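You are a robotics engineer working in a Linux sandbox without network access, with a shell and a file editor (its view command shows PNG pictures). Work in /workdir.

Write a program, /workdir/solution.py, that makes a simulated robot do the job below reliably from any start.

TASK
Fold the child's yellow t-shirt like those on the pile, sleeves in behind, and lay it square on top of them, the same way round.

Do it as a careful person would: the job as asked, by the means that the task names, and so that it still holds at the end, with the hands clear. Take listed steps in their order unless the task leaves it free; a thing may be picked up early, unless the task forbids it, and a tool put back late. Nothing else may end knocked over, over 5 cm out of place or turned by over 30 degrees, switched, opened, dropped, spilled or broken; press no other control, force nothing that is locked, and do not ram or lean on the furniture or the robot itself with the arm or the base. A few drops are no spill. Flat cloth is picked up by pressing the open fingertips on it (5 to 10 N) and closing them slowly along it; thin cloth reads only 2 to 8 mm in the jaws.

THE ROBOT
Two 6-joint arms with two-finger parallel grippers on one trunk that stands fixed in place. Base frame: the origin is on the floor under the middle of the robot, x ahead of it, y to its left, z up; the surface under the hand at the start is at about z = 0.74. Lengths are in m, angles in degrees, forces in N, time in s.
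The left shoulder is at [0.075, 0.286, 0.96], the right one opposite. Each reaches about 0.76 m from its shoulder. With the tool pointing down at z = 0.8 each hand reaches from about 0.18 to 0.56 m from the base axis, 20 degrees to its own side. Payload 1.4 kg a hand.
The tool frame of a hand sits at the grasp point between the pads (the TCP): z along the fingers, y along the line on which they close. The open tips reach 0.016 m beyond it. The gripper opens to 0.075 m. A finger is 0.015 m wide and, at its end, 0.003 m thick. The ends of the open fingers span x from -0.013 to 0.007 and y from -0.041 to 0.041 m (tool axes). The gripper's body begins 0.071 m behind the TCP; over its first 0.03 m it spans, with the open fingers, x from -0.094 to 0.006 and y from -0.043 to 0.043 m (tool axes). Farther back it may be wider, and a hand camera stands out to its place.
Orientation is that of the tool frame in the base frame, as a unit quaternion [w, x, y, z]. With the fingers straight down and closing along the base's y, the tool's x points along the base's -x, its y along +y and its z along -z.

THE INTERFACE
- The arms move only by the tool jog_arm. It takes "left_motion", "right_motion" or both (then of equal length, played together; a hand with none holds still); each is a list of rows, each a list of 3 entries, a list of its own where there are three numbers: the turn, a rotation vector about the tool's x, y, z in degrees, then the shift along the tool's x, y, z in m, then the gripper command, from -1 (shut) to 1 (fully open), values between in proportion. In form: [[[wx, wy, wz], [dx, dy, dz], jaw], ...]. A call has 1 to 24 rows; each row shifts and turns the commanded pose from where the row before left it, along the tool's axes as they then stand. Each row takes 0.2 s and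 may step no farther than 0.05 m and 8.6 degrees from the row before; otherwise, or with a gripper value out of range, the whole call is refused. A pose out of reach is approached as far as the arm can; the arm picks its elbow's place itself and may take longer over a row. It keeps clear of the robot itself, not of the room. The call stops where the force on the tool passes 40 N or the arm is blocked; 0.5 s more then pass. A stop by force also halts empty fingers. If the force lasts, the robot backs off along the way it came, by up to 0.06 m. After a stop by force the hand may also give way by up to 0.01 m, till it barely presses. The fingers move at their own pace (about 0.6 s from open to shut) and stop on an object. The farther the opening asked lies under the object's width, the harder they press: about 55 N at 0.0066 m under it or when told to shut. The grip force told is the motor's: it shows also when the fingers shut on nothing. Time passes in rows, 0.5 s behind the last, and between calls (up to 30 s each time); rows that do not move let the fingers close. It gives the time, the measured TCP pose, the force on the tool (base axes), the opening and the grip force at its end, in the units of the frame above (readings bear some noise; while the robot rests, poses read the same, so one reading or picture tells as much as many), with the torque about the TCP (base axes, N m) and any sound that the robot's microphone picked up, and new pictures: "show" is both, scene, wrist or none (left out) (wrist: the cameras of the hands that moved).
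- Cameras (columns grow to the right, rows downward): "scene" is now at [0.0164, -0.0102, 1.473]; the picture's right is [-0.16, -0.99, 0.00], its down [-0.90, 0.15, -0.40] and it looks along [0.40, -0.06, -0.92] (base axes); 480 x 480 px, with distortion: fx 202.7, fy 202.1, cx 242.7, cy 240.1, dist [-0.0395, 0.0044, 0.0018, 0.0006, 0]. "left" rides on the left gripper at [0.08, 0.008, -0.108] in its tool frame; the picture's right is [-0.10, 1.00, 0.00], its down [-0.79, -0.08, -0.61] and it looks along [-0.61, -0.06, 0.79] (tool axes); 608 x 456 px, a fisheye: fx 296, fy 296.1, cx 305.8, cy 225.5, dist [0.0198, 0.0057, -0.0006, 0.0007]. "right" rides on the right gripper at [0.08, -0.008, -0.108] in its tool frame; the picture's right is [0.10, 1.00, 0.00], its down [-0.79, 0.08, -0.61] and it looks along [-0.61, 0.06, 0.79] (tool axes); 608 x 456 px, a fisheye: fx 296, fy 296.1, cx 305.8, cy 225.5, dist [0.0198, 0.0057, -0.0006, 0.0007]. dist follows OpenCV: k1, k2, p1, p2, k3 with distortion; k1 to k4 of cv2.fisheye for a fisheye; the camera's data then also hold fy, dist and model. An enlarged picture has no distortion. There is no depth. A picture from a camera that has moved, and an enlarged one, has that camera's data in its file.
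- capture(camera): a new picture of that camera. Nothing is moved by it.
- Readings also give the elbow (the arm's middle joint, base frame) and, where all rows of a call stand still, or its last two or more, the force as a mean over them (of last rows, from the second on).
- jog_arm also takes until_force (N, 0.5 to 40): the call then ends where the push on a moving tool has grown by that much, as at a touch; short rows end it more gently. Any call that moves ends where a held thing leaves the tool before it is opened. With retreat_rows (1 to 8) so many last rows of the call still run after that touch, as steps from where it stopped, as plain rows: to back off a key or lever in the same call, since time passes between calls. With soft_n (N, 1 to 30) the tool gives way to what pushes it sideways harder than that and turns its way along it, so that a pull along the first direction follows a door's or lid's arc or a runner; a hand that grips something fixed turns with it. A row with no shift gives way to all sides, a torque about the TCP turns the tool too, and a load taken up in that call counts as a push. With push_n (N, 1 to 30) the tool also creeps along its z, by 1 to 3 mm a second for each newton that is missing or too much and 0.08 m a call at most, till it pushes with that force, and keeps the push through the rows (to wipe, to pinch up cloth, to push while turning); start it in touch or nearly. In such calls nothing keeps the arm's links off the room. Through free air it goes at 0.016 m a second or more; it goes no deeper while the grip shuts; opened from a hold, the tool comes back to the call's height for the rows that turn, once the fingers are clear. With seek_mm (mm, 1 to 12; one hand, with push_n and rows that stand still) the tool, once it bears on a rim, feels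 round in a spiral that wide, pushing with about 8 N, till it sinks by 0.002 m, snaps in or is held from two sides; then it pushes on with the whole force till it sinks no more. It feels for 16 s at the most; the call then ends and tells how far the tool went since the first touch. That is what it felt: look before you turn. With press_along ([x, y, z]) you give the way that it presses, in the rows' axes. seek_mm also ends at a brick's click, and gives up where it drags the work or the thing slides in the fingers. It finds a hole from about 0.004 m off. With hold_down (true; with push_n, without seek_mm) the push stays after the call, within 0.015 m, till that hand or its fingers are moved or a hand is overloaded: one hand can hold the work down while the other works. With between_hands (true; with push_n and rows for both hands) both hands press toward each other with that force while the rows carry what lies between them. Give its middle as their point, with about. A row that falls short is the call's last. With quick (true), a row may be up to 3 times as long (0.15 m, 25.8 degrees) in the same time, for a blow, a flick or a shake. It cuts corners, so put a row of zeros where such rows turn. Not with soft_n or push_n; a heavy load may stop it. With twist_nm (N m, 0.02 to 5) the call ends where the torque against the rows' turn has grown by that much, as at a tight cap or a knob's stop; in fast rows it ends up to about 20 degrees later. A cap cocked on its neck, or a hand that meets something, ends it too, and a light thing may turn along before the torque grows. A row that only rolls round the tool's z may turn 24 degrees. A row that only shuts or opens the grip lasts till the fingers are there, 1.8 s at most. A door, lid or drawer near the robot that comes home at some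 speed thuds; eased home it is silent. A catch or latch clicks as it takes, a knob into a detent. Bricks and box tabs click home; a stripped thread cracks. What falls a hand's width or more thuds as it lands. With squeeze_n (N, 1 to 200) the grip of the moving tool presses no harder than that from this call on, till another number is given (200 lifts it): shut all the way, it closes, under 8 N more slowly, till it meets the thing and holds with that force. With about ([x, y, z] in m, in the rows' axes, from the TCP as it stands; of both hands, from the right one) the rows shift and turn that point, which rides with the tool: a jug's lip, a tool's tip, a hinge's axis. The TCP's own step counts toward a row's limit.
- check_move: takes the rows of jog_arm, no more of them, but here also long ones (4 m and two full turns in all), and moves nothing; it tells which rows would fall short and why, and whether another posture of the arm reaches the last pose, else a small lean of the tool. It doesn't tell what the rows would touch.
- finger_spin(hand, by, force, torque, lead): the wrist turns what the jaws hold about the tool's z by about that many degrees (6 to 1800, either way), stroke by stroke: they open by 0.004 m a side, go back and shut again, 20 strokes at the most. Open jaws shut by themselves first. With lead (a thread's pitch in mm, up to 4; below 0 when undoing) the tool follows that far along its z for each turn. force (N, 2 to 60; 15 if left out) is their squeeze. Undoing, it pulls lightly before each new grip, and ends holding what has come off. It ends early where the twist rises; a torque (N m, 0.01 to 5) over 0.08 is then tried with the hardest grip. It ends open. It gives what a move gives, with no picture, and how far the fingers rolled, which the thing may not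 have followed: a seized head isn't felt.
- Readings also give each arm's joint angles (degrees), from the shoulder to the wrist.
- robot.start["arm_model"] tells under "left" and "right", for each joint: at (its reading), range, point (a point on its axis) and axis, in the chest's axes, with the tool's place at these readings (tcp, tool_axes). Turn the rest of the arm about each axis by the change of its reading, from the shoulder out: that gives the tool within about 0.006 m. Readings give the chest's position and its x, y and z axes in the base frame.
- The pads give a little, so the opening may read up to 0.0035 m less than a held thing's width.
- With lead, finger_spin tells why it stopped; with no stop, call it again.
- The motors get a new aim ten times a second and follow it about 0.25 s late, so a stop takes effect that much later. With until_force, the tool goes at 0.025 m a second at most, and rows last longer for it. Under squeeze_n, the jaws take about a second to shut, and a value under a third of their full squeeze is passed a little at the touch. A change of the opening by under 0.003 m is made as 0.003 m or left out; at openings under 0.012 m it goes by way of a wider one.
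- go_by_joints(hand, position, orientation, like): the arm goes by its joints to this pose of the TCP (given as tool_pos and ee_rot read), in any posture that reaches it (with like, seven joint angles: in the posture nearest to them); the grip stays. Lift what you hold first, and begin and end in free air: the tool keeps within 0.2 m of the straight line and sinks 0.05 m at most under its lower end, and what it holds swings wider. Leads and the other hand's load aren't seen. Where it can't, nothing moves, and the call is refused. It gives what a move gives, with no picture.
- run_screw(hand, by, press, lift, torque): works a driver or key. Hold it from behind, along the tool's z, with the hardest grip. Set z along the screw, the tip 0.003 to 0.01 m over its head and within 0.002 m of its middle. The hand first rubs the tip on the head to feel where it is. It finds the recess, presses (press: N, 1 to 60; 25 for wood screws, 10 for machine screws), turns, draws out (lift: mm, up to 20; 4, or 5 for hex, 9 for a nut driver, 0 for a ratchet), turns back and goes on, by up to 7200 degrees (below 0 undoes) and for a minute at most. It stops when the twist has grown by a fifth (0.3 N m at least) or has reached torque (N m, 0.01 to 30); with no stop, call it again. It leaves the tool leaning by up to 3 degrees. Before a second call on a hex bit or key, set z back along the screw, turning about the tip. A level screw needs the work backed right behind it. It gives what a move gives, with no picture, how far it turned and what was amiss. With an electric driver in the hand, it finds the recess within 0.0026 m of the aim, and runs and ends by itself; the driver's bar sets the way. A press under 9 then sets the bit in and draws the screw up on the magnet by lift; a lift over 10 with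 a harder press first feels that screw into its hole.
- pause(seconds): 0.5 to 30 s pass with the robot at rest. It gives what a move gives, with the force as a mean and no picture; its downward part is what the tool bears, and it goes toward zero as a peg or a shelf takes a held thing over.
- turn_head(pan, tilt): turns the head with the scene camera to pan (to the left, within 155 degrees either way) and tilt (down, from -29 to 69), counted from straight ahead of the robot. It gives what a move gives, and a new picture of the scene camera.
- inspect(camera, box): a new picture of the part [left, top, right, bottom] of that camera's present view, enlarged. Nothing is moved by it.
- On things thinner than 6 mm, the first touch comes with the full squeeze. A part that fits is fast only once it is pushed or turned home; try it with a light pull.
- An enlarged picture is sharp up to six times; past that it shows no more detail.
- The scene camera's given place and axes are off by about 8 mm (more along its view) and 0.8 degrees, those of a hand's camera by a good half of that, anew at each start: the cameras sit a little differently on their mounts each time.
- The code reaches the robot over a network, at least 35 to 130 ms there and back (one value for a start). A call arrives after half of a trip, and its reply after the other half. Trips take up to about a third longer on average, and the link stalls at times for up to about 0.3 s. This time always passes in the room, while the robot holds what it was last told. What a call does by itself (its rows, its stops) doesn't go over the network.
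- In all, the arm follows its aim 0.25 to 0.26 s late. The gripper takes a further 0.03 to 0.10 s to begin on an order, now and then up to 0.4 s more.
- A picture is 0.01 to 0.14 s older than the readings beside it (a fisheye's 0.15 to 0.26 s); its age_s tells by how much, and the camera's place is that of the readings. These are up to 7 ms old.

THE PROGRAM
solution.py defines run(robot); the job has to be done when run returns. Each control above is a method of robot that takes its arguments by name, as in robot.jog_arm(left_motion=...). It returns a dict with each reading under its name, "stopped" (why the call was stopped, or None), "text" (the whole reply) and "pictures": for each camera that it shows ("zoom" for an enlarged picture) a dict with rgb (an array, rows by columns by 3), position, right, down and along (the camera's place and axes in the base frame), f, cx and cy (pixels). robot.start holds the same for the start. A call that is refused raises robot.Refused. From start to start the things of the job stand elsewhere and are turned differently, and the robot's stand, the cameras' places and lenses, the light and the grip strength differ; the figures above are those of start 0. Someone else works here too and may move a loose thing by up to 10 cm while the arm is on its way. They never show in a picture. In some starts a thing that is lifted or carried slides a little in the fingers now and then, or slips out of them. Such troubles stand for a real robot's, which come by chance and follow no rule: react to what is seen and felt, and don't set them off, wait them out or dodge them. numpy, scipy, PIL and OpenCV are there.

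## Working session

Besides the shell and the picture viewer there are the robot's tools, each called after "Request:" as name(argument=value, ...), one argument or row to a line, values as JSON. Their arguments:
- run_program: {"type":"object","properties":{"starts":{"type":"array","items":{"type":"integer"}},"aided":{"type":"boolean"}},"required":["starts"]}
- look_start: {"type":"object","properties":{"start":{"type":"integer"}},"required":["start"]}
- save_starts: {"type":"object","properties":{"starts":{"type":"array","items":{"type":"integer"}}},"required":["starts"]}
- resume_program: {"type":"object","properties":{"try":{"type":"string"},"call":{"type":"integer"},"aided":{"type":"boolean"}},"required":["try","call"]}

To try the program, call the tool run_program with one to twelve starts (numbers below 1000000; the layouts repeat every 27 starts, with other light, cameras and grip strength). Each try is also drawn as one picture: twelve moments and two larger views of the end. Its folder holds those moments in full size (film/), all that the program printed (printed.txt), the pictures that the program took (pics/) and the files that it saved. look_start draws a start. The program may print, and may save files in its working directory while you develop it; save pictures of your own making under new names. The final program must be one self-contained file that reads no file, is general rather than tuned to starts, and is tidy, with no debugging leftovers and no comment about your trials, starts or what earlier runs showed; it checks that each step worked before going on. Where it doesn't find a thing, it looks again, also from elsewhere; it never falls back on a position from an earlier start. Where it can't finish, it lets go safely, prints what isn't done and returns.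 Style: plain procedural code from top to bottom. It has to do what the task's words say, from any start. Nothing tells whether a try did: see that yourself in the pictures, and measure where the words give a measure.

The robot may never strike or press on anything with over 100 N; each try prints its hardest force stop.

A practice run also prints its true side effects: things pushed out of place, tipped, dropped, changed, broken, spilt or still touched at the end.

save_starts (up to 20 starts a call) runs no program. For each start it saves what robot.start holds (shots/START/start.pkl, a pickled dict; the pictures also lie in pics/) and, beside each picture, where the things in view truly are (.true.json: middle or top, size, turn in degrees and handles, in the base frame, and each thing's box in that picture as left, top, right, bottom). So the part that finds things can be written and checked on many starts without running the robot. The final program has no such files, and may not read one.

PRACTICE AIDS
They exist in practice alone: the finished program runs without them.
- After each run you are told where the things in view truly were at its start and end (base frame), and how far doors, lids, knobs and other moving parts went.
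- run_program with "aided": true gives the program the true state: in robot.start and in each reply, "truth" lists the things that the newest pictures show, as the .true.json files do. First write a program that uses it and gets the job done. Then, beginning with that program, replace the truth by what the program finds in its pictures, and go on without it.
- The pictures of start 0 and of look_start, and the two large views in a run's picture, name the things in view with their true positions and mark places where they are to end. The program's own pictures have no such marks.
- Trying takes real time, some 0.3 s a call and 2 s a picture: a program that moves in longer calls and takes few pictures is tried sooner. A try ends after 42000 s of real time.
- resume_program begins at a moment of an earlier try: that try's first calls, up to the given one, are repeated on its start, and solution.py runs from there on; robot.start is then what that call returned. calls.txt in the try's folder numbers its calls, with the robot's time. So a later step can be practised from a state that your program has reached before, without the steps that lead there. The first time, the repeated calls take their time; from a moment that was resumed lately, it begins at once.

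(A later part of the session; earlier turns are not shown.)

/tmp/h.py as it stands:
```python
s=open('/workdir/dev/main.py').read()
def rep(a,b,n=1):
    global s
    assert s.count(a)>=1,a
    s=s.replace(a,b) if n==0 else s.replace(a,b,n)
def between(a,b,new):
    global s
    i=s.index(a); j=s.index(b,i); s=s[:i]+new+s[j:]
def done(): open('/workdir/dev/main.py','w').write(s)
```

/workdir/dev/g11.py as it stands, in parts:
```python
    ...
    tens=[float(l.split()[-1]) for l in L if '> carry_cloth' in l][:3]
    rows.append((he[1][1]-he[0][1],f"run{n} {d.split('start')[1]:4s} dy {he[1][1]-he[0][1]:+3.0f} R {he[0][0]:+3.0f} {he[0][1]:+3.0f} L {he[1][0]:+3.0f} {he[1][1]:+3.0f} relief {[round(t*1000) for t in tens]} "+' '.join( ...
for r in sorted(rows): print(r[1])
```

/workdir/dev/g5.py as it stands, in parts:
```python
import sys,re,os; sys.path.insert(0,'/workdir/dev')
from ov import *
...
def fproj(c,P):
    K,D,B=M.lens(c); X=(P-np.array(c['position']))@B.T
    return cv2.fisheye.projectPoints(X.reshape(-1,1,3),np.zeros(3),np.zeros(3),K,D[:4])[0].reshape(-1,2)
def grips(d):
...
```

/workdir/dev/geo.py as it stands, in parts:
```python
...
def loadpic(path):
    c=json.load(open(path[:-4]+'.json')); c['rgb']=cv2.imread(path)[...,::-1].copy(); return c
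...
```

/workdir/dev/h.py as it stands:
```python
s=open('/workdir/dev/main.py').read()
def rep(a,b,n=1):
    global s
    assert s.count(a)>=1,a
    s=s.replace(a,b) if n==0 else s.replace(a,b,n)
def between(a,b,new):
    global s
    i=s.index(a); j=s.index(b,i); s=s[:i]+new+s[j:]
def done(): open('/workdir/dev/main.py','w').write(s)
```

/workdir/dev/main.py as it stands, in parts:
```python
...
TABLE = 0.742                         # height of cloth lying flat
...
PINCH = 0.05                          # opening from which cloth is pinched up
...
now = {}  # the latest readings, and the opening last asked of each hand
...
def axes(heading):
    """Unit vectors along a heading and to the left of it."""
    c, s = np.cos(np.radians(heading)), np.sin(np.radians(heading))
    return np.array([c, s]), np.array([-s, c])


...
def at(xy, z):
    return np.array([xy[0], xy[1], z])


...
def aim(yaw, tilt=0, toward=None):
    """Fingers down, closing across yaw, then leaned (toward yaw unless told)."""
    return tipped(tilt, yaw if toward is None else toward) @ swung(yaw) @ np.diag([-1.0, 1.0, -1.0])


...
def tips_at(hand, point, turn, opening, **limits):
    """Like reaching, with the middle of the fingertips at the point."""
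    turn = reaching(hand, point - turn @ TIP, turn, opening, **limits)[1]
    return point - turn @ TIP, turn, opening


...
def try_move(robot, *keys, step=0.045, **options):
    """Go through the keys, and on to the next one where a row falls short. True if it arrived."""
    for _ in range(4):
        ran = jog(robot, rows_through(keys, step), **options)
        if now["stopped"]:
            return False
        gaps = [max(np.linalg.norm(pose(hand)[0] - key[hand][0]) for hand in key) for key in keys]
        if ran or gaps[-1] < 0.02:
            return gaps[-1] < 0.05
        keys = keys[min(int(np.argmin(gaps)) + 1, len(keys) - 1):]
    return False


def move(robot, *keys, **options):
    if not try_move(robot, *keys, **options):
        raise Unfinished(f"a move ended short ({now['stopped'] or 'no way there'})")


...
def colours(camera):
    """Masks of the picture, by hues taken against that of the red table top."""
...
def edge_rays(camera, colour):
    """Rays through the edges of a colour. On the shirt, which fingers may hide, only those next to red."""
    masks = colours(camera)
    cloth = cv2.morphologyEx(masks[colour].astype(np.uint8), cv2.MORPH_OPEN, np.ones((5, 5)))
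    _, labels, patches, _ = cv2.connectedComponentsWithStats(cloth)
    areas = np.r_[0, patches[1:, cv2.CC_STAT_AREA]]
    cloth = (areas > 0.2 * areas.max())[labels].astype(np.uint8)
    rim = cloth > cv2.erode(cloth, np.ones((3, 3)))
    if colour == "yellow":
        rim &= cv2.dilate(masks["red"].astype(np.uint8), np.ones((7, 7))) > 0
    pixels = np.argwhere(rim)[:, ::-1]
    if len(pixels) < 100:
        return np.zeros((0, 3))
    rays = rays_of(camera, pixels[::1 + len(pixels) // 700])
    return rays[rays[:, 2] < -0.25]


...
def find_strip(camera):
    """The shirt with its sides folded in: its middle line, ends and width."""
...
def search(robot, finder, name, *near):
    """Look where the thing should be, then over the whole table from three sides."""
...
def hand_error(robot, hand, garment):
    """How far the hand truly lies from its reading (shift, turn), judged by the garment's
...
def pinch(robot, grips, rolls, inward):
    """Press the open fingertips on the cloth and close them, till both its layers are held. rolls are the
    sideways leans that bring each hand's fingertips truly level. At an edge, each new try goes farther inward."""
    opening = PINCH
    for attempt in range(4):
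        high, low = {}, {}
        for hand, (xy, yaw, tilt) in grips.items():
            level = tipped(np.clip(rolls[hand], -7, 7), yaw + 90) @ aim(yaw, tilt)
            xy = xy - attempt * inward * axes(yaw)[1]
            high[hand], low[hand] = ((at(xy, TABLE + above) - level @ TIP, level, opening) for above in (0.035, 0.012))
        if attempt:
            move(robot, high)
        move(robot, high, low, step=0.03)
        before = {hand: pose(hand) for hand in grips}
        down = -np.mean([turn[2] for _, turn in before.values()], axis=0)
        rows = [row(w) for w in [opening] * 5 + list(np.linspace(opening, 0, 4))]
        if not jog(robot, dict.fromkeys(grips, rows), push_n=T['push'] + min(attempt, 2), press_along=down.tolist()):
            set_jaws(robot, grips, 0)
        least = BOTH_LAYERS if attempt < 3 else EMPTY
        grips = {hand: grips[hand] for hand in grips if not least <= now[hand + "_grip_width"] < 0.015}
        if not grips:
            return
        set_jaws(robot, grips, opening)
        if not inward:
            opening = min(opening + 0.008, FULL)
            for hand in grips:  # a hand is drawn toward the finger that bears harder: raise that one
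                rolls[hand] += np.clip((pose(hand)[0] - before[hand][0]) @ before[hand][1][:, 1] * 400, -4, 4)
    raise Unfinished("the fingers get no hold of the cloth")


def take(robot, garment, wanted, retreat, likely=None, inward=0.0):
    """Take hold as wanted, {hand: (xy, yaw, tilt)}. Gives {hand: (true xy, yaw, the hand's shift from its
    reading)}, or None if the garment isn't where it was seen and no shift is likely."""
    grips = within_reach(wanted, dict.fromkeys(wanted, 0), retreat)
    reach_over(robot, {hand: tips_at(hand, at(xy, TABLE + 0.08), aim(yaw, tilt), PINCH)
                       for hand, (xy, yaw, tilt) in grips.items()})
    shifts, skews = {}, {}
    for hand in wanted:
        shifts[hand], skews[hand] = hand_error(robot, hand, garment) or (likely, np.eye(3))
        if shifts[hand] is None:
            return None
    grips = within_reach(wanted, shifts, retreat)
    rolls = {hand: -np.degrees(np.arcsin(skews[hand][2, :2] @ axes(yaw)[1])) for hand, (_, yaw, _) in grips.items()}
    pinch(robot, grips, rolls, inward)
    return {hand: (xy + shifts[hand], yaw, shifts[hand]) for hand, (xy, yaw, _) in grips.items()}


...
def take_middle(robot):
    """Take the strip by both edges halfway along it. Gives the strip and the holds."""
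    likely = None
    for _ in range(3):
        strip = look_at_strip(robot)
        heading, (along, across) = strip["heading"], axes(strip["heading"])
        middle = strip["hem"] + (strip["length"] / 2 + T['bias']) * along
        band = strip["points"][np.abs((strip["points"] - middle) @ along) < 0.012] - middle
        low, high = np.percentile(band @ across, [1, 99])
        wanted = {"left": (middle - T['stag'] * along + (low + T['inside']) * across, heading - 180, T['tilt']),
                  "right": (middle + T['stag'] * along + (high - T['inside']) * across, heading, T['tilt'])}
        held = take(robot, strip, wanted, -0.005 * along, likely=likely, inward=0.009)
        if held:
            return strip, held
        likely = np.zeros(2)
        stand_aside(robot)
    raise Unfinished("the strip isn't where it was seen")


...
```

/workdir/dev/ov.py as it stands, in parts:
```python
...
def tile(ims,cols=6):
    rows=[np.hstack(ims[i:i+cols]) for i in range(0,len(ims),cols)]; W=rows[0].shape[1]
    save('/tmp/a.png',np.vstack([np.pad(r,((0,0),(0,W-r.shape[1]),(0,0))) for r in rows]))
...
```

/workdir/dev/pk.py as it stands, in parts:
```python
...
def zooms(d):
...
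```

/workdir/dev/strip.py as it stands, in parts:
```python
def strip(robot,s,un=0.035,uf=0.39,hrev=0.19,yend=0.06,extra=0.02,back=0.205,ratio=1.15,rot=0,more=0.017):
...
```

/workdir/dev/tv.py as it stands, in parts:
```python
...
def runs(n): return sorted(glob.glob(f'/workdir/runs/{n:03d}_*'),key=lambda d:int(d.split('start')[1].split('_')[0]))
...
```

View /tmp/a.png

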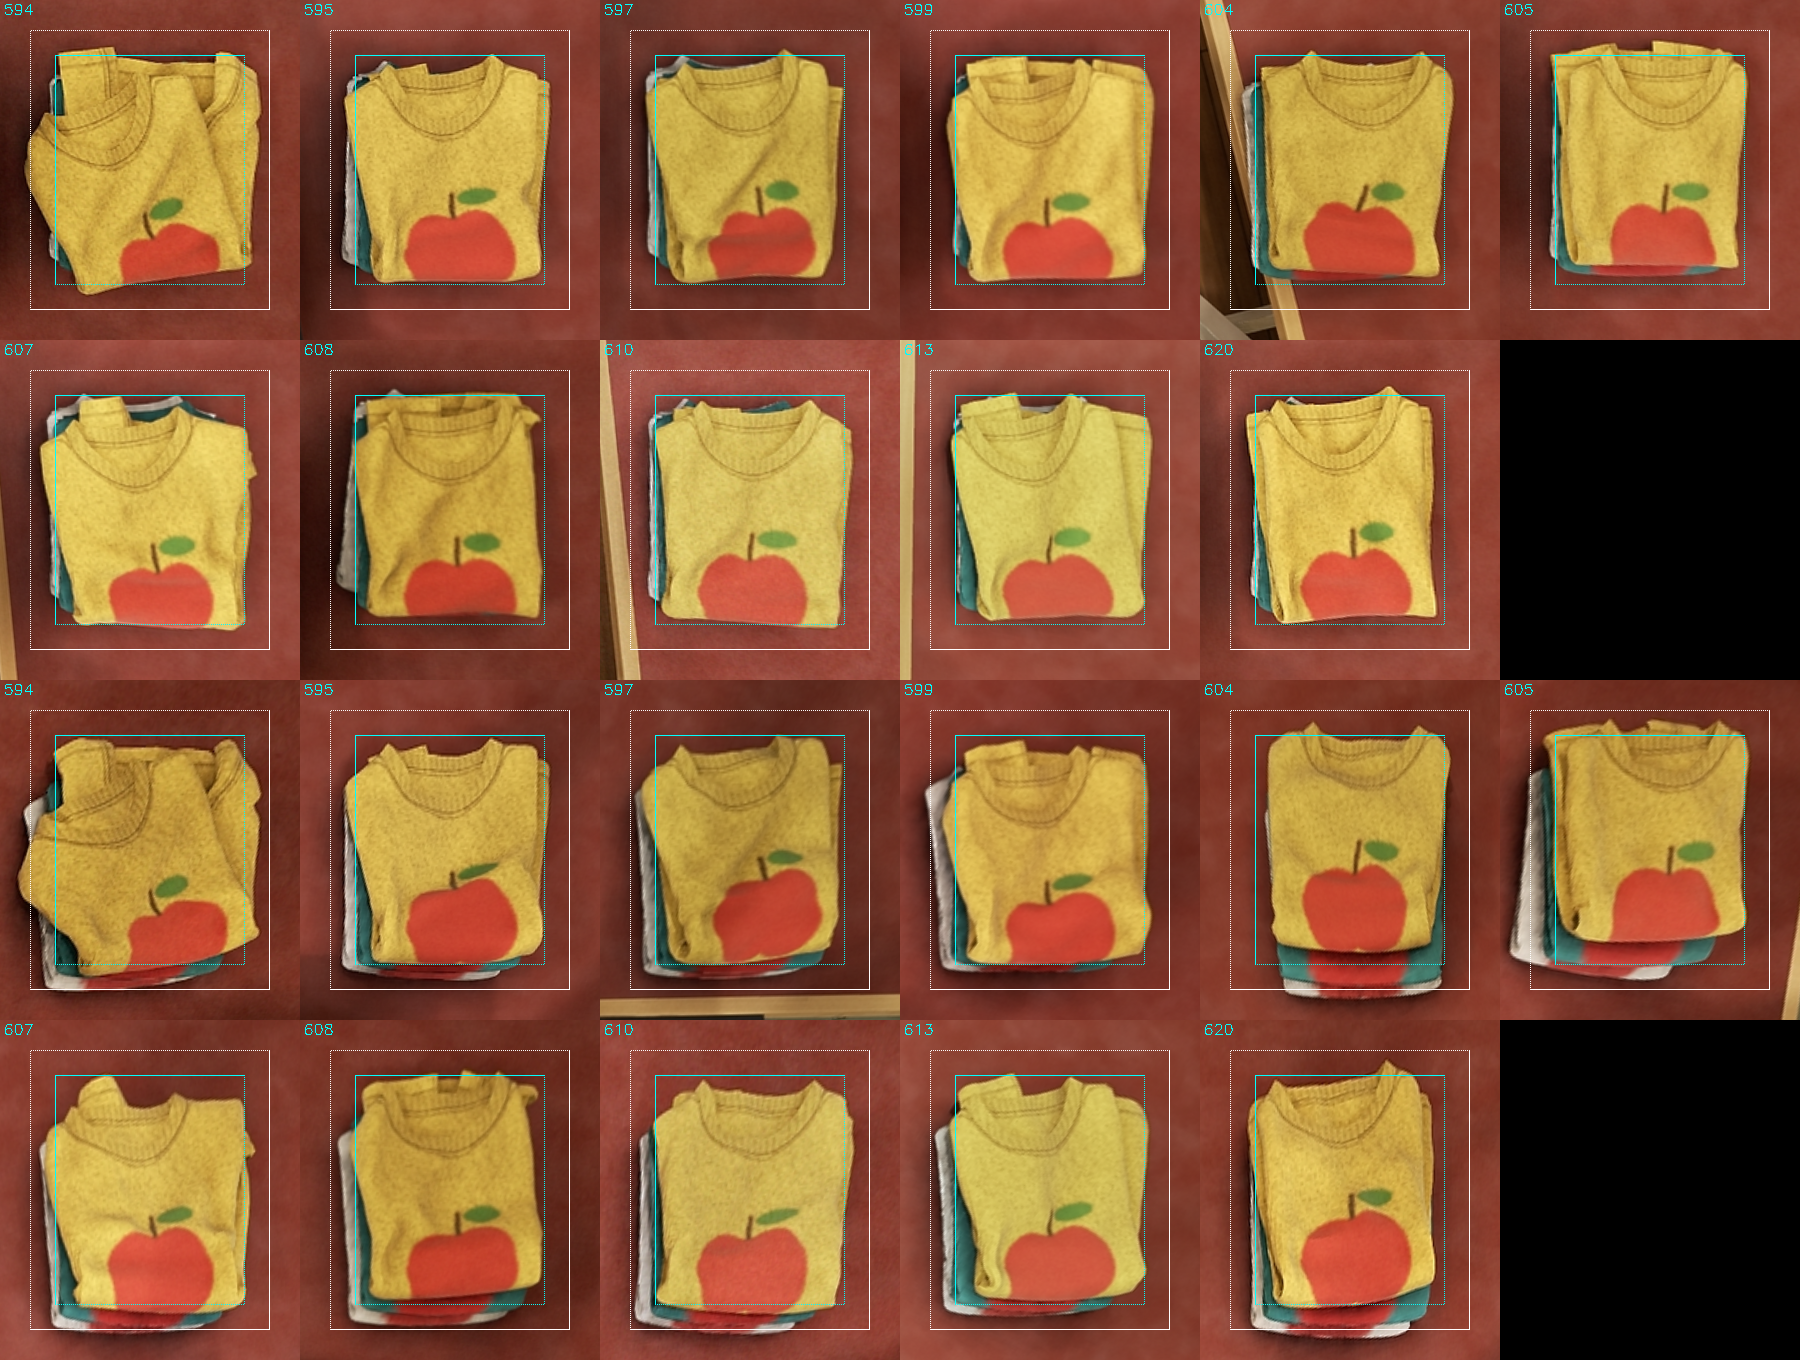

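```bash
cd /workdir; head -34 runs/045_start617/log.txt | cut -c1-260; echo; awk '/shifts_over_pile/{f=1} f' runs/045_start594/log.txt | awk '/packet_offset/{exit} 1' | grep -v "stand_aside" | cut -c1-210 | head -90
```

```text
variant 428 None
#1 turn_head turn_head t=1.2 real=4
#2 jog_arm stand_aside t=5.6 real=13
     l p=[0.149 0.601 0.999] e=[-0.  1. -1.] rot=[1. 0. 0.] F=[-1.6, -2.1, -1.1] w=75.0
     r p=[ 0.149 -0.606  1.001] e=[-0. -5.  1.] rot=[-1. -0.  1.] F=[0.0, 1.5, -0.9] w=75.0
#3 inspect look<search<take_fold_line t=None real=14
   > find_shirt {'hem': [0.242, 0.107], 'heading': -3.152}
#4 jog_arm reach_over<wipe_right<take_fold_line t=10.5 real=25
     r p=[ 0.414 -0.024  0.854] e=[12.  3. 16.] rot=[ 1. -0.  1.] F=[-2.4, -2.1, 0.1] w=20.2
#5 pause reach_over<wipe_right<take_fold_line t=11.5 real=28
     l p=[0.149 0.601 0.999] F=[-0.6, -1.2, -1.3] q=[-72.9, 19.0, 0.0, 77.9, 82.9, 90.5, -2.6] rot=[0.0, -0.576, 0.818, 0.005]
     r p=[ 0.416 -0.021  0.854] F=[-2.5, -2.1, 0.7] q=[34.0, 54.0, 0.0, 54.8, 71.1, 88.3, 37.7] rot=[-0.008, 0.032, 0.999, 0.013]
#6 jog_arm wipe_right<take_fold_line<fold_sleeves t=12.7 real=30
     r p=[ 0.398 -0.031  0.771] e=[-5. -5.  1.] rot=[-0.  1. -0.] F=[0.2, -0.3, 0.8] w=20.2
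#7 jog_arm wipe_right<take_fold_line<fold_sleeves t=15.9 real=103
     r p=[ 0.397 -0.097  0.754] e=[ -3.   9. -17.] rot=[ 2.  1. -1.] F=[1.4, 3.6, 6.6] w=20.4
#8 jog_arm wipe_right<take_fold_line<fold_sleeves t=16.9 real=128
     r p=[ 0.404 -0.1    0.806] e=[ 7. -3. -8.] rot=[-1. -2.  0.] F=[0.3, -0.4, -0.1] w=20.2
#9 jog_arm stand_aside<wipe_right<take_fold_line t=20.5 real=137
     l p=[0.15  0.6   1.001] e=[0. 0. 1.] rot=[-0.  0.  0.] F=[0.0, -2.1, -0.3] w=75.0
     r p=[ 0.153 -0.609  1.012] e=[ 3. -9. 13.] rot=[-3.  0.  1.] F=[-0.9, 0.7, -0.4] w=20.2
#10 inspect look<search<take_fold_line t=None real=138
   > find_shirt {'hem': [0.224, 0.039], 'heading': 0.195}
#11 jog_arm reach_over<take<take_fold_line t=26.1 real=151
     r p=[0.284 0.111 0.884] e=[21. 23. 21.] rot=[ 6. -3.  1.] F=[-3.0, -3.7, -1.4] w=50.2
#12 jog_arm reach_over<take<take_fold_line t=27.1 real=154
     r p=[0.295 0.176 0.862] e=[16. 25. -1.] rot=[ 7. -4. -0.] F=[-2.0, -3.3, -1.5] w=50.2
#13 jog_arm let_go t=27.9 real=156
     l p=[0.151 0.602 1.018] e=[  1.   1. -43.] rot=[ 1. -0. -0.] F=[-0.8, -1.4, -0.7] w=75.0
     r p=[0.297 0.182 0.861] e=[  2.   6. -61.] rot=[ 1. -0. -1.] F=[-2.1, -2.8, -1.4] w=50.2
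     TEXT left hand out of reach, approached as far as the arm can: row 1 (row 1: joint 4 at its end (1 is at the shoulder); short by 0.012 m and 0.0 degrees) | right hand out of reach, approached as far as the arm can: row 1 (row 1: joint 4 at its end (1 is a
#14 jog_arm let_go t=28.6 real=158
     l p=[0.151 0.599 1.019] e=[  1.  -1. -42.] rot=[ 0. -0. -0.] F=[0.8, -0.8, -1.2] w=75.0
     r p=[0.299 0.184 0.865] e=[  4.   8. -57.] rot=[ 2. -1. -1.] F=[0.1, 0.4, -1.9] w=50.2

#67 jog_arm reach_over<shifts_over_pile<fold_onto_pile t=145.2 real=1405
     r p=[ 0.278 -0.264  0.9  ] e=[-9.  2.  5.] rot=[ 0.  2. -2.] F=[0.6, 0.4, 0.7] w=50.0
#68 pause reach_over<shifts_over_pile<fold_onto_pile t=146.3 real=1406
     l p=[0.149 0.6   1.   ] F=[0.3, -1.0, -0.3] q=[-72.9, 19.1, 0.0, 77.6, 83.4, 90.4, -2.6] rot=[-0.003, -0.575, 0.818, 0.002]
     r p=[ 0.28  -0.263  0.9  ] F=[1.7, 0.6, 0.5] q=[1.4, -9.0, 0.0, 130.8, 56.7, 64.7, -83.9] rot=[0.154, -0.663, 0.715, 0.157]
#69 capture hand_error<hand_error<error_over_pile t=None real=1408
   > hand_error ('right', 'ok', (array([20., -2.,  6.]), array([ 2.3, -4.9,  4.3]), array([0.89, 0.  ])))
     l p=[0.15  0.6   1.001] e=[ 0. -0.  1.] rot=[0. 0. 0.] F=[-1.0, -2.5, -1.2] w=29.7
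     r p=[ 0.152 -0.604  0.996] e=[ 2. -4. -4.] rot=[-1. -1.  1.] F=[-0.7, 1.0, 0.0] w=50.0
#71 jog_arm reach_over<shifts_over_pile<fold_onto_pile t=156.8 real=1429
     l p=[ 0.411 -0.172  0.902] e=[-2.  2.  1.] rot=[ 1. -0.  1.] F=[1.8, -1.7, -0.3] w=49.7
#72 jog_arm reach_over<shifts_over_pile<fold_onto_pile t=157.7 real=1431
     l p=[ 0.417 -0.192  0.898] e=[1. 1. 2.] rot=[-0.  0.  0.] F=[-1.8, 3.8, -0.6] w=49.7
#73 pause reach_over<shifts_over_pile<fold_onto_pile t=158.7 real=1433
     l p=[ 0.418 -0.194  0.898] F=[-2.7, 3.1, -0.5] q=[58.6, 55.4, 0.0, 49.4, 40.5, 93.4, -61.2] rot=[0.298, 0.821, 0.486, 0.035]
     r p=[ 0.15  -0.602  0.996] F=[-0.7, 1.6, -1.0] q=[-73.3, 19.5, 0.0, 78.0, 82.5, 89.2, -4.2] rot=[0.005, 0.566, 0.824, 0.005]
#74 capture hand_error<hand_error<error_over_pile t=None real=1435
   > hand_error ('left', 'ok', (array([ 9.,  3., -1.]), array([-2.4, -3. , -0.4]), array([1., 0.])))
     l p=[0.176 0.557 0.989] e=[ 9. -0. -8.] rot=[-0. -1. -1.] F=[-0.6, -2.1, -2.0] w=49.7
     r p=[ 0.154 -0.599  0.998] e=[ 4.  1. -2.] rot=[ 0. -0.  0.] F=[-0.3, 0.4, -0.8] w=50.0
     l p=[0.16  0.605 0.991] e=[ 1.  4. -1.] rot=[ 1. -0. -1.] F=[-0.6, -0.4, -0.3] w=49.7
     r p=[ 0.154 -0.599  0.998] e=[-0.  0.  0.] rot=[0. 0. 0.] F=[0.4, -0.3, -1.2] w=50.0
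#77 inspect look<search<look_at_strip t=None real=1450
   > find_strip {'hem': [0.385, 0.021], 'heading': 84.825, 'length': 0.425, 'widths': [0.169, 0.173, 0.171, 0.17, 0.168, 0.168, 0.171, 0.159, 0.153], 'motif': [[1.128999948501587, 1.1269999742507935, 1.125, 1.1
#78 jog_arm reach_over<take<take_middle t=171.4 real=1462
     l p=[0.452 0.262 0.887] e=[-1.  1.  4.] rot=[-0.  2.  3.] F=[0.1, -0.4, 0.1] w=49.7
     r p=[0.333 0.165 0.883] e=[ 6. -7.  1.] rot=[-1.  1. -2.] F=[-1.7, -3.0, -0.6] w=50.0
#79 jog_arm reach_over<take<take_middle t=172.9 real=1466
     l p=[0.485 0.254 0.838] e=[ 5. -1. -0.] rot=[ 0. -1.  0.] F=[-2.9, -0.2, 0.2] w=49.7
     r p=[0.338 0.259 0.833] e=[-0.  1.  2.] rot=[ 0.  0. -0.] F=[-1.9, -3.8, -0.7] w=50.0
#80 pause reach_over<take<take_middle t=174.0 real=1468
     l p=[0.485 0.254 0.839] F=[-1.7, -0.8, 1.0] q=[2.0, 40.5, 0.0, 81.6, 59.3, 64.7, -91.8] rot=[0.147, 0.711, 0.668, -0.163]
     r p=[0.338 0.261 0.835] F=[-2.3, -4.5, 0.6] q=[61.2, 67.3, 0.0, 38.9, 36.7, 76.2, -17.5] rot=[0.25, -0.626, 0.704, 0.224]
#81 capture hand_error<hand_error<take t=None real=1472
   > hand_error ('left', 'ok', (array([17., -2., -9.]), array([-2. , -1.8, -1.8]), array([0.94, 0.  ])))
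#82 capture hand_error<hand_error<take t=None real=1475
   > hand_error ('right', 'ok', (array([ -4., -34.,   4.]), array([-0.8, -5.6,  3.7]), array([0.95, 0.  ])))
#83 jog_arm pinch<take<take_middle t=176.3 real=1492
     l p=[0.459 0.249 0.768] e=[-6.  0.  0.] rot=[-0.  2. -0.] F=[0.0, 0.5, 1.0] w=49.7
     r p=[0.328 0.295 0.76 ] e=[-3. -0. -3.] rot=[-0.  0.  2.] F=[-2.9, -4.3, -0.2] w=50.0
#84 jog_arm pinch<take<take_middle t=188.9 real=1968
     l p=[0.451 0.25  0.757] e=[ -8.   1. -11.] rot=[-0.  2.  0.] F=[-2.5, 1.4, 9.8] w=5.9
     r p=[0.347 0.319 0.751] e=[18. 24. -9.] rot=[ 5. -4. -2.] F=[0.5, -3.7, 7.6] w=4.9
#85 jog_arm carry_cloth<fold_onto_pile<fold_onto_pile t=192.5 real=2083
     l p=[0.412 0.007 0.853] e=[ 5. -2. -8.] rot=[-0. -4. -2.] F=[-2.3, 1.1, -0.3] w=3.2
     r p=[0.32  0.015 0.855] e=[-6. -8. -1.] rot=[-5.  4. -0.] F=[0.9, 2.2, -0.2] w=4.6
   > carry_cloth 0
#86 jog_arm carry_cloth<fold_onto_pile<fold_onto_pile t=194.4 real=2156
     l p=[ 0.397 -0.113  0.866] e=[ 2.  7. -1.] rot=[2. 0. 1.] F=[-1.0, 2.2, 0.5] w=3.2
     r p=[ 0.31  -0.122  0.853] e=[5. 2. 0.] rot=[1. 0. 0.] F=[1.2, 1.0, 0.2] w=4.6
   > carry_cloth 0
#87 inspect look<trailing<fold_onto_pile t=None real=2159
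   > trailing -0.0006
#88 jog_arm carry_cloth<fold_onto_pile<fold_onto_pile t=195.9 real=2221
     l p=[ 0.407 -0.176  0.86 ] e=[-8. -1.  1.] rot=[-0.  2. -0.] F=[-1.0, -1.0, 0.5] w=3.2
     r p=[ 0.281 -0.193  0.842] e=[ 9. -0. -0.] rot=[ 0. -2. -1.] F=[-0.2, 1.0, -0.6] w=4.6
   > carry_cloth 0
#89 inspect look<trailing<fold_onto_pile t=None real=2225
   > trailing -0.0001
#90 jog_arm carry_cloth<fold_onto_pile<fold_onto_pile t=197.4 real=2291
     l p=[ 0.411 -0.216  0.839] e=[-0.  1. -2.] rot=[ 1.  0. -0.] F=[-4.1, 2.8, -0.2] w=3.2
     r p=[ 0.267 -0.243  0.826] e=[ 3. -0.  3.] rot=[ 0. -0.  1.] F=[1.4, 0.2, -0.2] w=4.6
   > carry_cloth 0.0068
#91 jog_arm set_jaws<fold_onto_pile<fold_onto_pile t=198.5 real=2338
     l p=[ 0.414 -0.22   0.838] e=[ 3. -4. -1.] rot=[-1. -1.  0.] F=[-0.4, -0.1, -0.7] w=13.3
     r p=[ 0.261 -0.243  0.824] e=[-5. -0. -1.] rot=[-0.  1.  1.] F=[-0.1, -0.3, 1.2] w=12.6
#92 jog_arm fold_onto_pile<fold_onto_pile t=200.3 real=2400
     l p=[ 0.437 -0.222  0.923] e=[ 4. -4.  2.] rot=[-1. -0.  0.] F=[0.0, -0.1, -1.0] w=25.2
     r p=[ 0.244 -0.242  0.901] e=[ 2. -1. -2.] rot=[-0. -1. -0.] F=[0.1, -0.3, -2.1] w=25.5
     l p=[0.205 0.466 0.996] e=[1. 1. 5.] rot=[ 1. -1.  1.] F=[-0.1, -0.9, -2.0] w=25.2
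     r p=[ 0.18  -0.553  0.99 ] e=[ 2. -1. -0.] rot=[-0.  1.  1.] F=[-0.7, 0.3, -0.9] w=25.5
     l p=[0.148 0.606 1.007] e=[-1.  6. -1.] rot=[ 1. -0. -1.] F=[0.0, -0.6, -1.2] w=25.2
     r p=[ 0.151 -0.602  1.   ] e=[-2. -1. -0.] rot=[-0. -0.  1.] F=[0.3, 1.8, -1.8] w=25.5
```

```bash
cd /workdir; python3 dev/g7.py 45 2>&1 | cut -c1-200;  python3 dev/g7.py 45 594 599 607 >/dev/null
```

```text
594 l: m 0.89 zm  -2 dz  -9 d(al,ac)  +0  +0 slide  +0 | r: m 0.86 zm +26 dz  +3 d(al,ac)  +0  +0 slide +26 | skew(l-r) fit -0 slide -25 trailing [-1. -0.] n 2
595 l: m 0.91 zm  -3 dz  -1 d(al,ac)  -0  +0 slide  +0 | r: m 0.99 zm  +3 dz  -3 d(al,ac)  +0  -0 slide +10 | skew(l-r) fit -1 slide -10 trailing [27. -0.] n 2
597 l: m 0.81 zm  -3 dz  -4 d(al,ac)  +0  -0 slide  -2 | r: m 0.97 zm  +5 dz -11 d(al,ac)  -0  -0 slide +12 | skew(l-r) fit +0 slide -14 trailing [13. 10.] n 2
599 l: m 0.90 zm  -8 dz  -7 d(al,ac)  -0  -0 slide  -0 | r: m 0.99 zm  +1 dz  +3 d(al,ac)  +0  -0 slide +17 | skew(l-r) fit -1 slide -18 trailing [13.  1.] n 2
604 l: m 0.80 zm  -5 dz  -2 d(al,ac)  +0  -0 slide  -1 | r: m 0.94 zm +18 dz -12 d(al,ac)  +1  -0 slide +13 | skew(l-r) fit -0 slide -14 trailing [34.  5.] n 2
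605 l: m 0.78 zm  -2 dz  -1 d(al,ac)  +0  -0 slide  +2 | r: m 0.94 zm  +8 dz  -3 d(al,ac)  +0  -0 slide +16 | skew(l-r) fit +0 slide -15 trailing [16. 10.] n 8
607 l: m 0.72 zm  -6 dz  -0 d(al,ac)  +0  -0 slide  -0 | r: m 0.89 zm  +3 dz  +4 d(al,ac)  -0  -0 slide +21 | skew(l-r) fit +0 slide -22 trailing [12.  6.] n 2
608 l: m 0.78 zm  -5 dz  -4 d(al,ac)  +1  +0 slide  +1 | r: m 0.95 zm  +4 dz  -2 d(al,ac)  -0  -0 slide +13 | skew(l-r) fit +1 slide -12 trailing [1. 0.] n 2
610 l: m 0.89 zm  -5 dz  -6 d(al,ac)  +0  -0 slide  -1 | r: m 0.99 zm  +4 dz  -4 d(al,ac)  -0  +0 slide +11 | skew(l-r) fit +0 slide -11 trailing [23. -3.] n 2
613 l: m 0.94 zm  -4 dz  -7 d(al,ac)  +0  +0 slide  +1 | r: m 0.99 zm  +0 dz  -5 d(al,ac)  -0  +0 slide +14 | skew(l-r) fit +1 slide -13 trailing [ 8. -1.] n 2
620 l: m 0.81 zm  -3 dz -11 d(al,ac)  +0  +0 slide  -2 | r: m 0.95 zm  +6 dz  -2 d(al,ac)  -0  -0 slide +14 | skew(l-r) fit +1 slide -16 trailing [18. 12.] n 2
```

View /tmp/a.png

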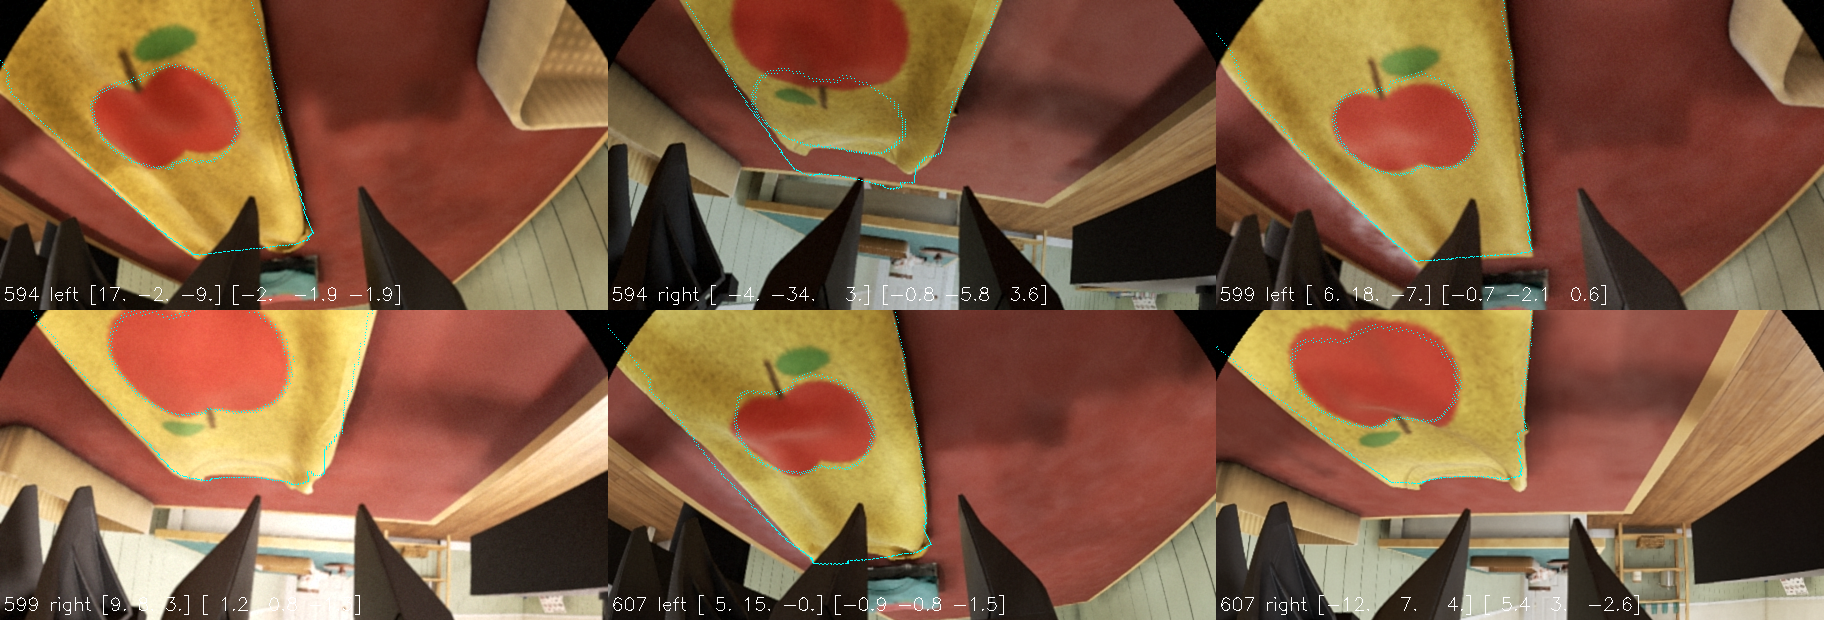

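```bash
cd /workdir; python3 - <<'E'
import sys; sys.path.insert(0,'/workdir/dev')
from g5 import *
ims=[]
for d in runs(45):
    if d[-3:] in ('594','604','607'):
        _,G,L=grips(d); c=G['right'][2]; m=M.colours(c); im=c['rgb'].copy()
        o=im//3; o[m['yellow']]=(255,255,0); o[m['red']]=(160,0,0)
        r=M.edge_rays(c,'yellow'); uv=fproj(c,np.array(c['position'])+r)
        for u,v in uv: cv2.circle(o,(int(u),int(v)),1,(0,255,255),-1)
        ims.append(np.vstack([im[:260],o[:260]]))
tile(ims,3)
for n in (43,44,45):
  for d in runs(n):
    L=open(d+'/log.txt').read().split('\n'); t=f"{n} {d.split('start')[1]:4s}"
    idx=[i for i,l in enumerate(L) if 'jog_arm pinch<take<take_fold_line' in l]
    last=None
    for i in idx:
        l=L[i+1]; t+=' '+l.split()[0]+re.sub(r'[\. ]+',',',re.search(r'e=\[(.*?)\]',l).group(1)).strip(',')
    print(t)
E
```

```text
43 406  r-3,-2,4 r-3,6,-14 l-3,1,-1 l16,-4,-8
43 408  r-3,0,1 r0,5,-10 l1,-1,3 l9,-2,-1
43 415  r-0,-2,1 r9,7,-3 l2,-1,2 l15,-2,-12
43 418  r-2,2,3 r-1,2,-15 l1,-0,0 l17,-4,-3
43 419  r-3,-4,3 r-1,7,-9 l-2,2,-1 l17,-5,-11
43 420  r-0,-2,2 r-1,4,-12 l-1,-2,-0 l14,-6,-12
43 421  r-1,2,2 r1,4,-13 l0,1,1 l16,-7,-13
43 422  r-3,2,2 r0,4,-14 l3,2,2 l15,-11,-3
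43 423  r-1,1,2 r-1,-0,-15 l1,3,1 l15,-8,-8
43 424  r-1,-1,5 r3,8,-13 l-4,1,-0 l19,-3,-13
43 428  r-1,-3,3 r1,7,-1 r-2,1,-10 r-1,-1,7 r-1,5,-6 l-1,1,-2 l17,-2,-10
43 430  r-5,-2,3 r-1,5,-10 l-1,1,-1 l15,-4,-5
44 14   r-5,-3,3 r-2,5,-9 l-1,1,-0 l14,-4,-12
44 19   r-4,-4,2 r-3,3,-11 l-2,0,-3 l18,-4,-10
44 23   r-5,-3,4 r-3,7,-14 r5,4,-9 r1,-2,6 r-4,7,-15 l-1,1,0 l18,-3,-12
44 419  r-5,-3,4 r-3,3,-10 l0,3,1 l16,-5,-13
44 424  r-3,-3,3 r-2,6,-12 l-3,1,-0 l17,-4,-13
44 428  r-19,-31,5 r-2,6,-14 r9,9,-4 r-0,-3,-2 r-1,8,-6 r11,14,-7 r-3,-11,-2 r-0,4,-8 l-3,-3,1 l17,-4,-12
45 594  r-5,-0,3 r-1,1,-13 l0,2,-1 l16,-5,-9
45 595  r-3,-4,2 r-4,4,-13 l-2,1,-2 l14,-6,-6
45 597  r0,1,3 r-2,2,-12 l3,-1,5 l13,-3,-2
45 599  r-2,2,3 r-0,3,-11 l-3,0,0 l15,-3,-9
45 604  r-1,-4,2 r5,8,-7 l-2,-1,-2 l16,-3,-8
45 605  r-4,3,2 r-2,0,-13 l3,-1,3 l11,-4,-0
45 607  r-5,-0,2 r0,1,-15 l1,2,2 l18,-9,-4
45 608  r-2,-0,2 r-4,2,-9 l-1,-0,1 l13,-2,-13
45 610  r1,-2,1 r-1,3,-13 l-3,2,0 l17,-6,-13
45 613  r-4,-2,-1 r-4,1,-8 l-1,-0,-1 l17,-4,-12
45 617 
45 620  r-4,1,3 r-1,4,-11 l-1,1,1 l13,-6,-19
```

View /tmp/a.png

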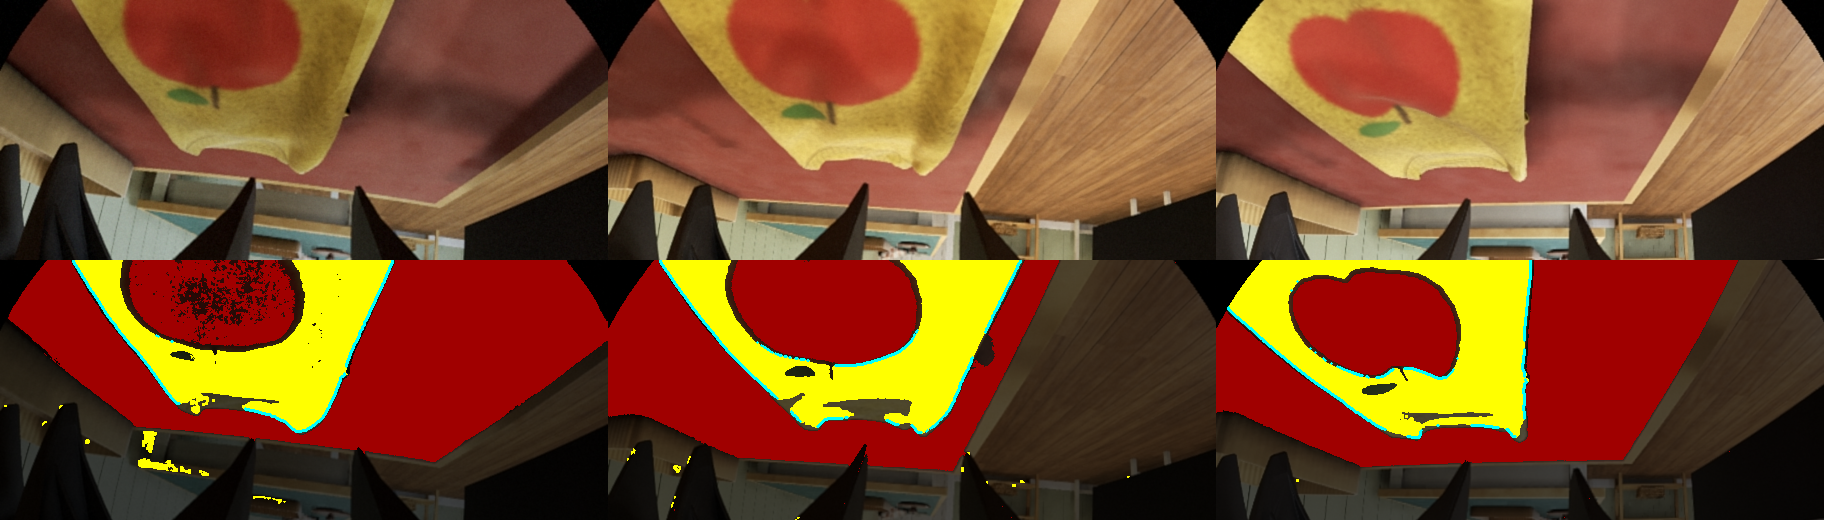

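```bash
cd /workdir; cp dev/main.py dev/old45.py; python3 - <<'E'
exec(open('/workdir/dev/h.py').read())
rep('''rim &= cv2.dilate(masks["red"].astype(np.uint8), np.ones((7, 7))) > 0''','''rim &= cv2.dilate(masks["red"].astype(np.uint8), np.ones((15, 15))) > 0''')
rep('''        if ran or gaps[-1] < 0.02:
            return gaps[-1] < 0.05
        keys = keys[min(int(np.argmin(gaps)) + 1, len(keys) - 1):]
    return False
''','''        if gaps[-1] < (0.04 if ran else 0.02):
            return True
        keys = keys[-1:] if ran else keys[min(int(np.argmin(gaps)) + 1, len(keys) - 1):]
    return False
''')
rep('''        if attempt:
            move(robot, high)
        move(robot, high, low, step=0.03)
''','''        move(robot, high)
        move(robot, high, low, step=0.03)
''')
rep("def take(robot, garment, wanted, retreat, likely=None, inward=0.0):","def take(robot, garment, wanted, retreat, likely=None, inward=0.0, back=0.0):")
rep("tips_at(hand, at(xy, TABLE + 0.08), aim(yaw, tilt), PINCH)","tips_at(hand, at(xy - back * axes(yaw)[0], TABLE + 0.08), aim(yaw, tilt), PINCH)")
rep("likely=likely, inward=0.009)","likely=likely, inward=0.009, back=0.03)")
done()
E
cat > dev/g8.py <<'E'
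import sys; sys.path.insert(0,'/workdir/dev')
from g5 import *
import old45 as O
from multiprocessing import Pool
def fitwith(Mod,h,p,q,c,d):
    z=zooms(d); sc=loadpic([a for a in z if 'search<look_at_strip' in a[1]][-1][0]); s=Mod.find_strip(sc)
    Mod.now.update({h+'_tool_pos':p,h+'_ee_rot':q,'scene':sc})
    class R:
        def capture(s,camera): return {'pictures':{camera:c}}
    Mod.hand_error(R(),h,s); return Mod.now['fit'],s
def one(a):
    n,d=a
    try: _,G,L=grips(d)
    except Exception: return None
    t=f"{d[-3:]} run{n}"; D=[]
    for h,(p,q,c) in G.items():
        o=fitwith(O,h,p,q,c,d)[0]; f=fitwith(M,h,p,q,c,d)[0]; e=f[1]; D+=list((e[:2]-o[1][:2])*1000)
        t+=f" | {h[0]} old {o[1][0]*1000:+3.0f} {o[1][1]*1000:+3.0f} new {e[0]*1000:+3.0f} {e[1]*1000:+3.0f} {e[2]*1000:+3.0f} r {np.degrees(e[3]):+.1f} {np.degrees(e[4]):+.1f} {np.degrees(e[5]):+.1f} m {f[2]:.2f}"
    return t,D
if __name__=='__main__':
    with Pool(2) as P: R=[x for x in P.map(one,[(n,d) for n in map(int,sys.argv[1:]) for d in runs(n)]) if x]
    print('\n'.join(sorted(r[0] for r in R))); print(np.median([r[1] for r in R],0).round(1))
E
OMP_NUM_THREADS=1 python3 dev/g8.py 42 43 45
```

```text
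406 run42 | l old  +5 -10 new  -2  -8  -6 r -1.1 -0.9 -1.3 m 0.78 | r old  +2 -22 new  +2 +70 -13 r +2.9 +0.2 +0.3 m 1.00
406 run43 | l old  +0 -14 new  -0 -12  -7 r +1.0 -0.3 -1.5 m 0.82 | r old  +2 -21 new  +4  -5 -12 r -3.0 +3.0 -1.7 m 0.98
408 run42 | l old -11  -8 new -11  -8 -13 r -3.2 +2.0 +4.2 m 0.92 | r old  +3  -6 new  +1  -1  -9 r -1.2 +1.3 -0.2 m 0.98
408 run43 | l old -13 -14 new -14 -15 -12 r -1.8 +0.5 +4.1 m 0.96 | r old  +1  -4 new  +3  -3  -6 r -0.9 +3.0 -1.0 m 1.00
410 run42 | l old +10  +1 new  +9  +3  -3 r -0.0 -1.0 -1.2 m 0.93 | r old +15  -3 new +12 +15 -10 r +0.5 -1.6 +0.3 m 0.98
412 run42 | l old +11 +28 new  +9 +28  -2 r -2.9 +1.3 +3.3 m 0.88 | r old +14  -6 new +11  -1 -13 r -3.6 +0.2 +0.5 m 0.93
415 run43 | l old +11 +25 new +12 +24  +0 r +0.3 +1.6 +2.9 m 0.94 | r old +19  +1 new +14 +11  -8 r -0.8 -1.3 +2.6 m 0.97
416 run42 | l old -20  -4 new -22  -6  -6 r -0.8 +0.5 +0.9 m 0.90 | r old -12 -13 new -11  -5  -2 r -0.4 +0.6 +0.4 m 0.95
417 run42 | l old  +2  +9 new  +2  +8  +5 r +0.2 +2.6 +3.8 m 0.92 | r old  +8 -24 new  +8  -9 -14 r -4.8 -0.2 +0.4 m 0.96
419 run42 | l old  +9  -1 new  +9  +0  -1 r -2.8 -1.7 -1.5 m 0.90 | r old  +0  -3 new  +0  +8  -3 r -1.7 +1.0 -2.5 m 0.97
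419 run43 | l old +10  +2 new +10  +0  -4 r -3.0 -1.7 -1.0 m 0.97 | r old  +4  -1 new  +2  +6  -3 r -1.0 +1.4 -1.8 m 0.99
420 run43 | l old  -6 +15 new  -6 +16  -2 r +2.5 -1.0 +0.3 m 0.86 | r old  -1  -4 new  +2  +1 -12 r -5.5 +2.2 +0.2 m 0.96
421 run42 | l old  -6  -1 new  -3  +0  -3 r +0.9 -3.4 +0.5 m 0.94 | r old  +5  -7 new  +5  -5 -10 r -2.7 +1.1 +0.5 m 0.97
421 run43 | l old  -5  -3 new  -6  -2  -5 r -0.0 -5.0 +0.0 m 0.95 | r old  +4  -5 new  +3  -3  -8 r -4.3 +0.6 +0.3 m 0.97
422 run43 | l old -26  -2 new -28  -2  -8 r -0.7 -1.4 -0.7 m 0.91 | r old -20  -0 new -19  -0  -2 r +0.7 +3.3 -1.2 m 0.96
423 run42 | l old +14  +1 new +13  +7  -2 r -0.5 -0.5 -3.4 m 0.86 | r old +14 -18 new +13  -2  -9 r -4.4 -1.1 +0.0 m 0.95
423 run43 | l old +11  +5 new  +9  +3  -1 r +0.0 -1.2 -2.0 m 0.89 | r old +12 -14 new +14  -6  -6 r -1.7 -0.1 +0.9 m 0.97
424 run43 | l old  +0  -6 new  +2  -5  -4 r -0.5 -4.6 -2.2 m 0.87 | r old  +8  -3 new  +6  +2 -13 r -1.8 -0.7 +2.8 m 0.95
425 run42 | l old +14  -5 new +16  -4  -2 r +1.7 -0.7 -3.2 m 0.84 | r old +25 -29 new +20 -20 -14 r -5.5 -1.0 +1.9 m 0.98
428 run42 | l old +17  +6 new +21  +7  +2 r -0.4 -1.5 +0.6 m 0.90 | r old +18 -33 new +16 -30 -11 r -8.0 +1.0 -0.2 m 0.94
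428 run43 | l old +18  +0 new +20  +1  +3 r +0.1 -2.5 -0.6 m 0.92 | r old +19 -36 new +19 -33 -11 r -6.0 +2.6 -1.2 m 0.99
430 run43 | l old  -2 +10 new  -7 +10 -11 r -0.2 +2.4 +0.9 m 0.88 | r old  -7  -2 new  -7 +14  -4 r -2.3 +0.8 +0.9 m 0.96
431 run42 | l old  -4  +2 new  -2  +3  -3 r +1.0 -3.5 -2.8 m 0.96 | r old  +7  -6 new  +3  +3  -6 r -2.0 -2.7 +2.4 m 0.92
594 run45 | l old +17  -2 new +16  -1  -6 r -2.2 -2.7 -1.6 m 0.92 | r old  -4 -34 new  +5 +11  +7 r +2.4 -4.6 +1.0 m 0.93
595 run45 | l old +11 +12 new +11 +11  -2 r -1.8 -1.9 +0.1 m 0.95 | r old +16  -5 new +20  +3  -4 r -2.4 +1.9 +0.7 m 0.99
597 run45 | l old  -4  -9 new  -5 -10  -4 r -2.2 +2.1 +2.6 m 0.94 | r old  +7 -14 new  +7  -4 -13 r -1.6 +0.6 -0.7 m 0.96
599 run45 | l old  +6 +18 new  +6 +18  -8 r -0.9 -1.9 +0.7 m 0.96 | r old  +9  +8 new  +8 +10  +3 r +1.1 +0.6 -1.1 m 0.99
604 run45 | l old +26 +19 new +26 +20  -2 r -0.1 +0.3 +0.6 m 0.87 | r old +21  -2 new +22  +4  -2 r +0.8 -1.4 +0.7 m 0.97
605 run45 | l old  +6  +5 new  +9 +11  -0 r -0.3 -0.5 +1.3 m 0.81 | r old +13  -4 new +11  +6  -5 r -0.1 -0.2 +1.9 m 0.91
607 run45 | l old  +5 +15 new  +6 +16  -1 r -1.2 -0.4 -2.0 m 0.84 | r old -12  +7 new  -9 +13  +5 r +5.4 +3.4 -1.6 m 0.94
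608 run45 | l old +12  +4 new +14  +4  -4 r -2.5 -4.0 -1.7 m 0.94 | r old +16  -0 new +14 +10  -6 r -1.3 +0.2 -2.3 m 0.97
610 run45 | l old  +4  +1 new  +2  +1  -5 r -0.5 -4.0 -0.7 m 0.96 | r old +17 -15 new +14  -9  -6 r -2.7 -0.3 +0.9 m 0.99
613 run45 | l old  +1 +14 new  -0 +16  -5 r -3.1 -4.1 -2.3 m 0.98 | r old  +4  -0 new  +4 +11  -7 r -3.1 -0.9 +0.4 m 0.99
620 run45 | l old  +4  +3 new  +3  +4  -9 r -0.4 -0.4 +0.4 m 0.95 | r old  -2  +2 new  -3  +4  -3 r -3.8 +0.0 +4.4 m 0.94
[ 0.   0.5 -0.4  7.6]
```

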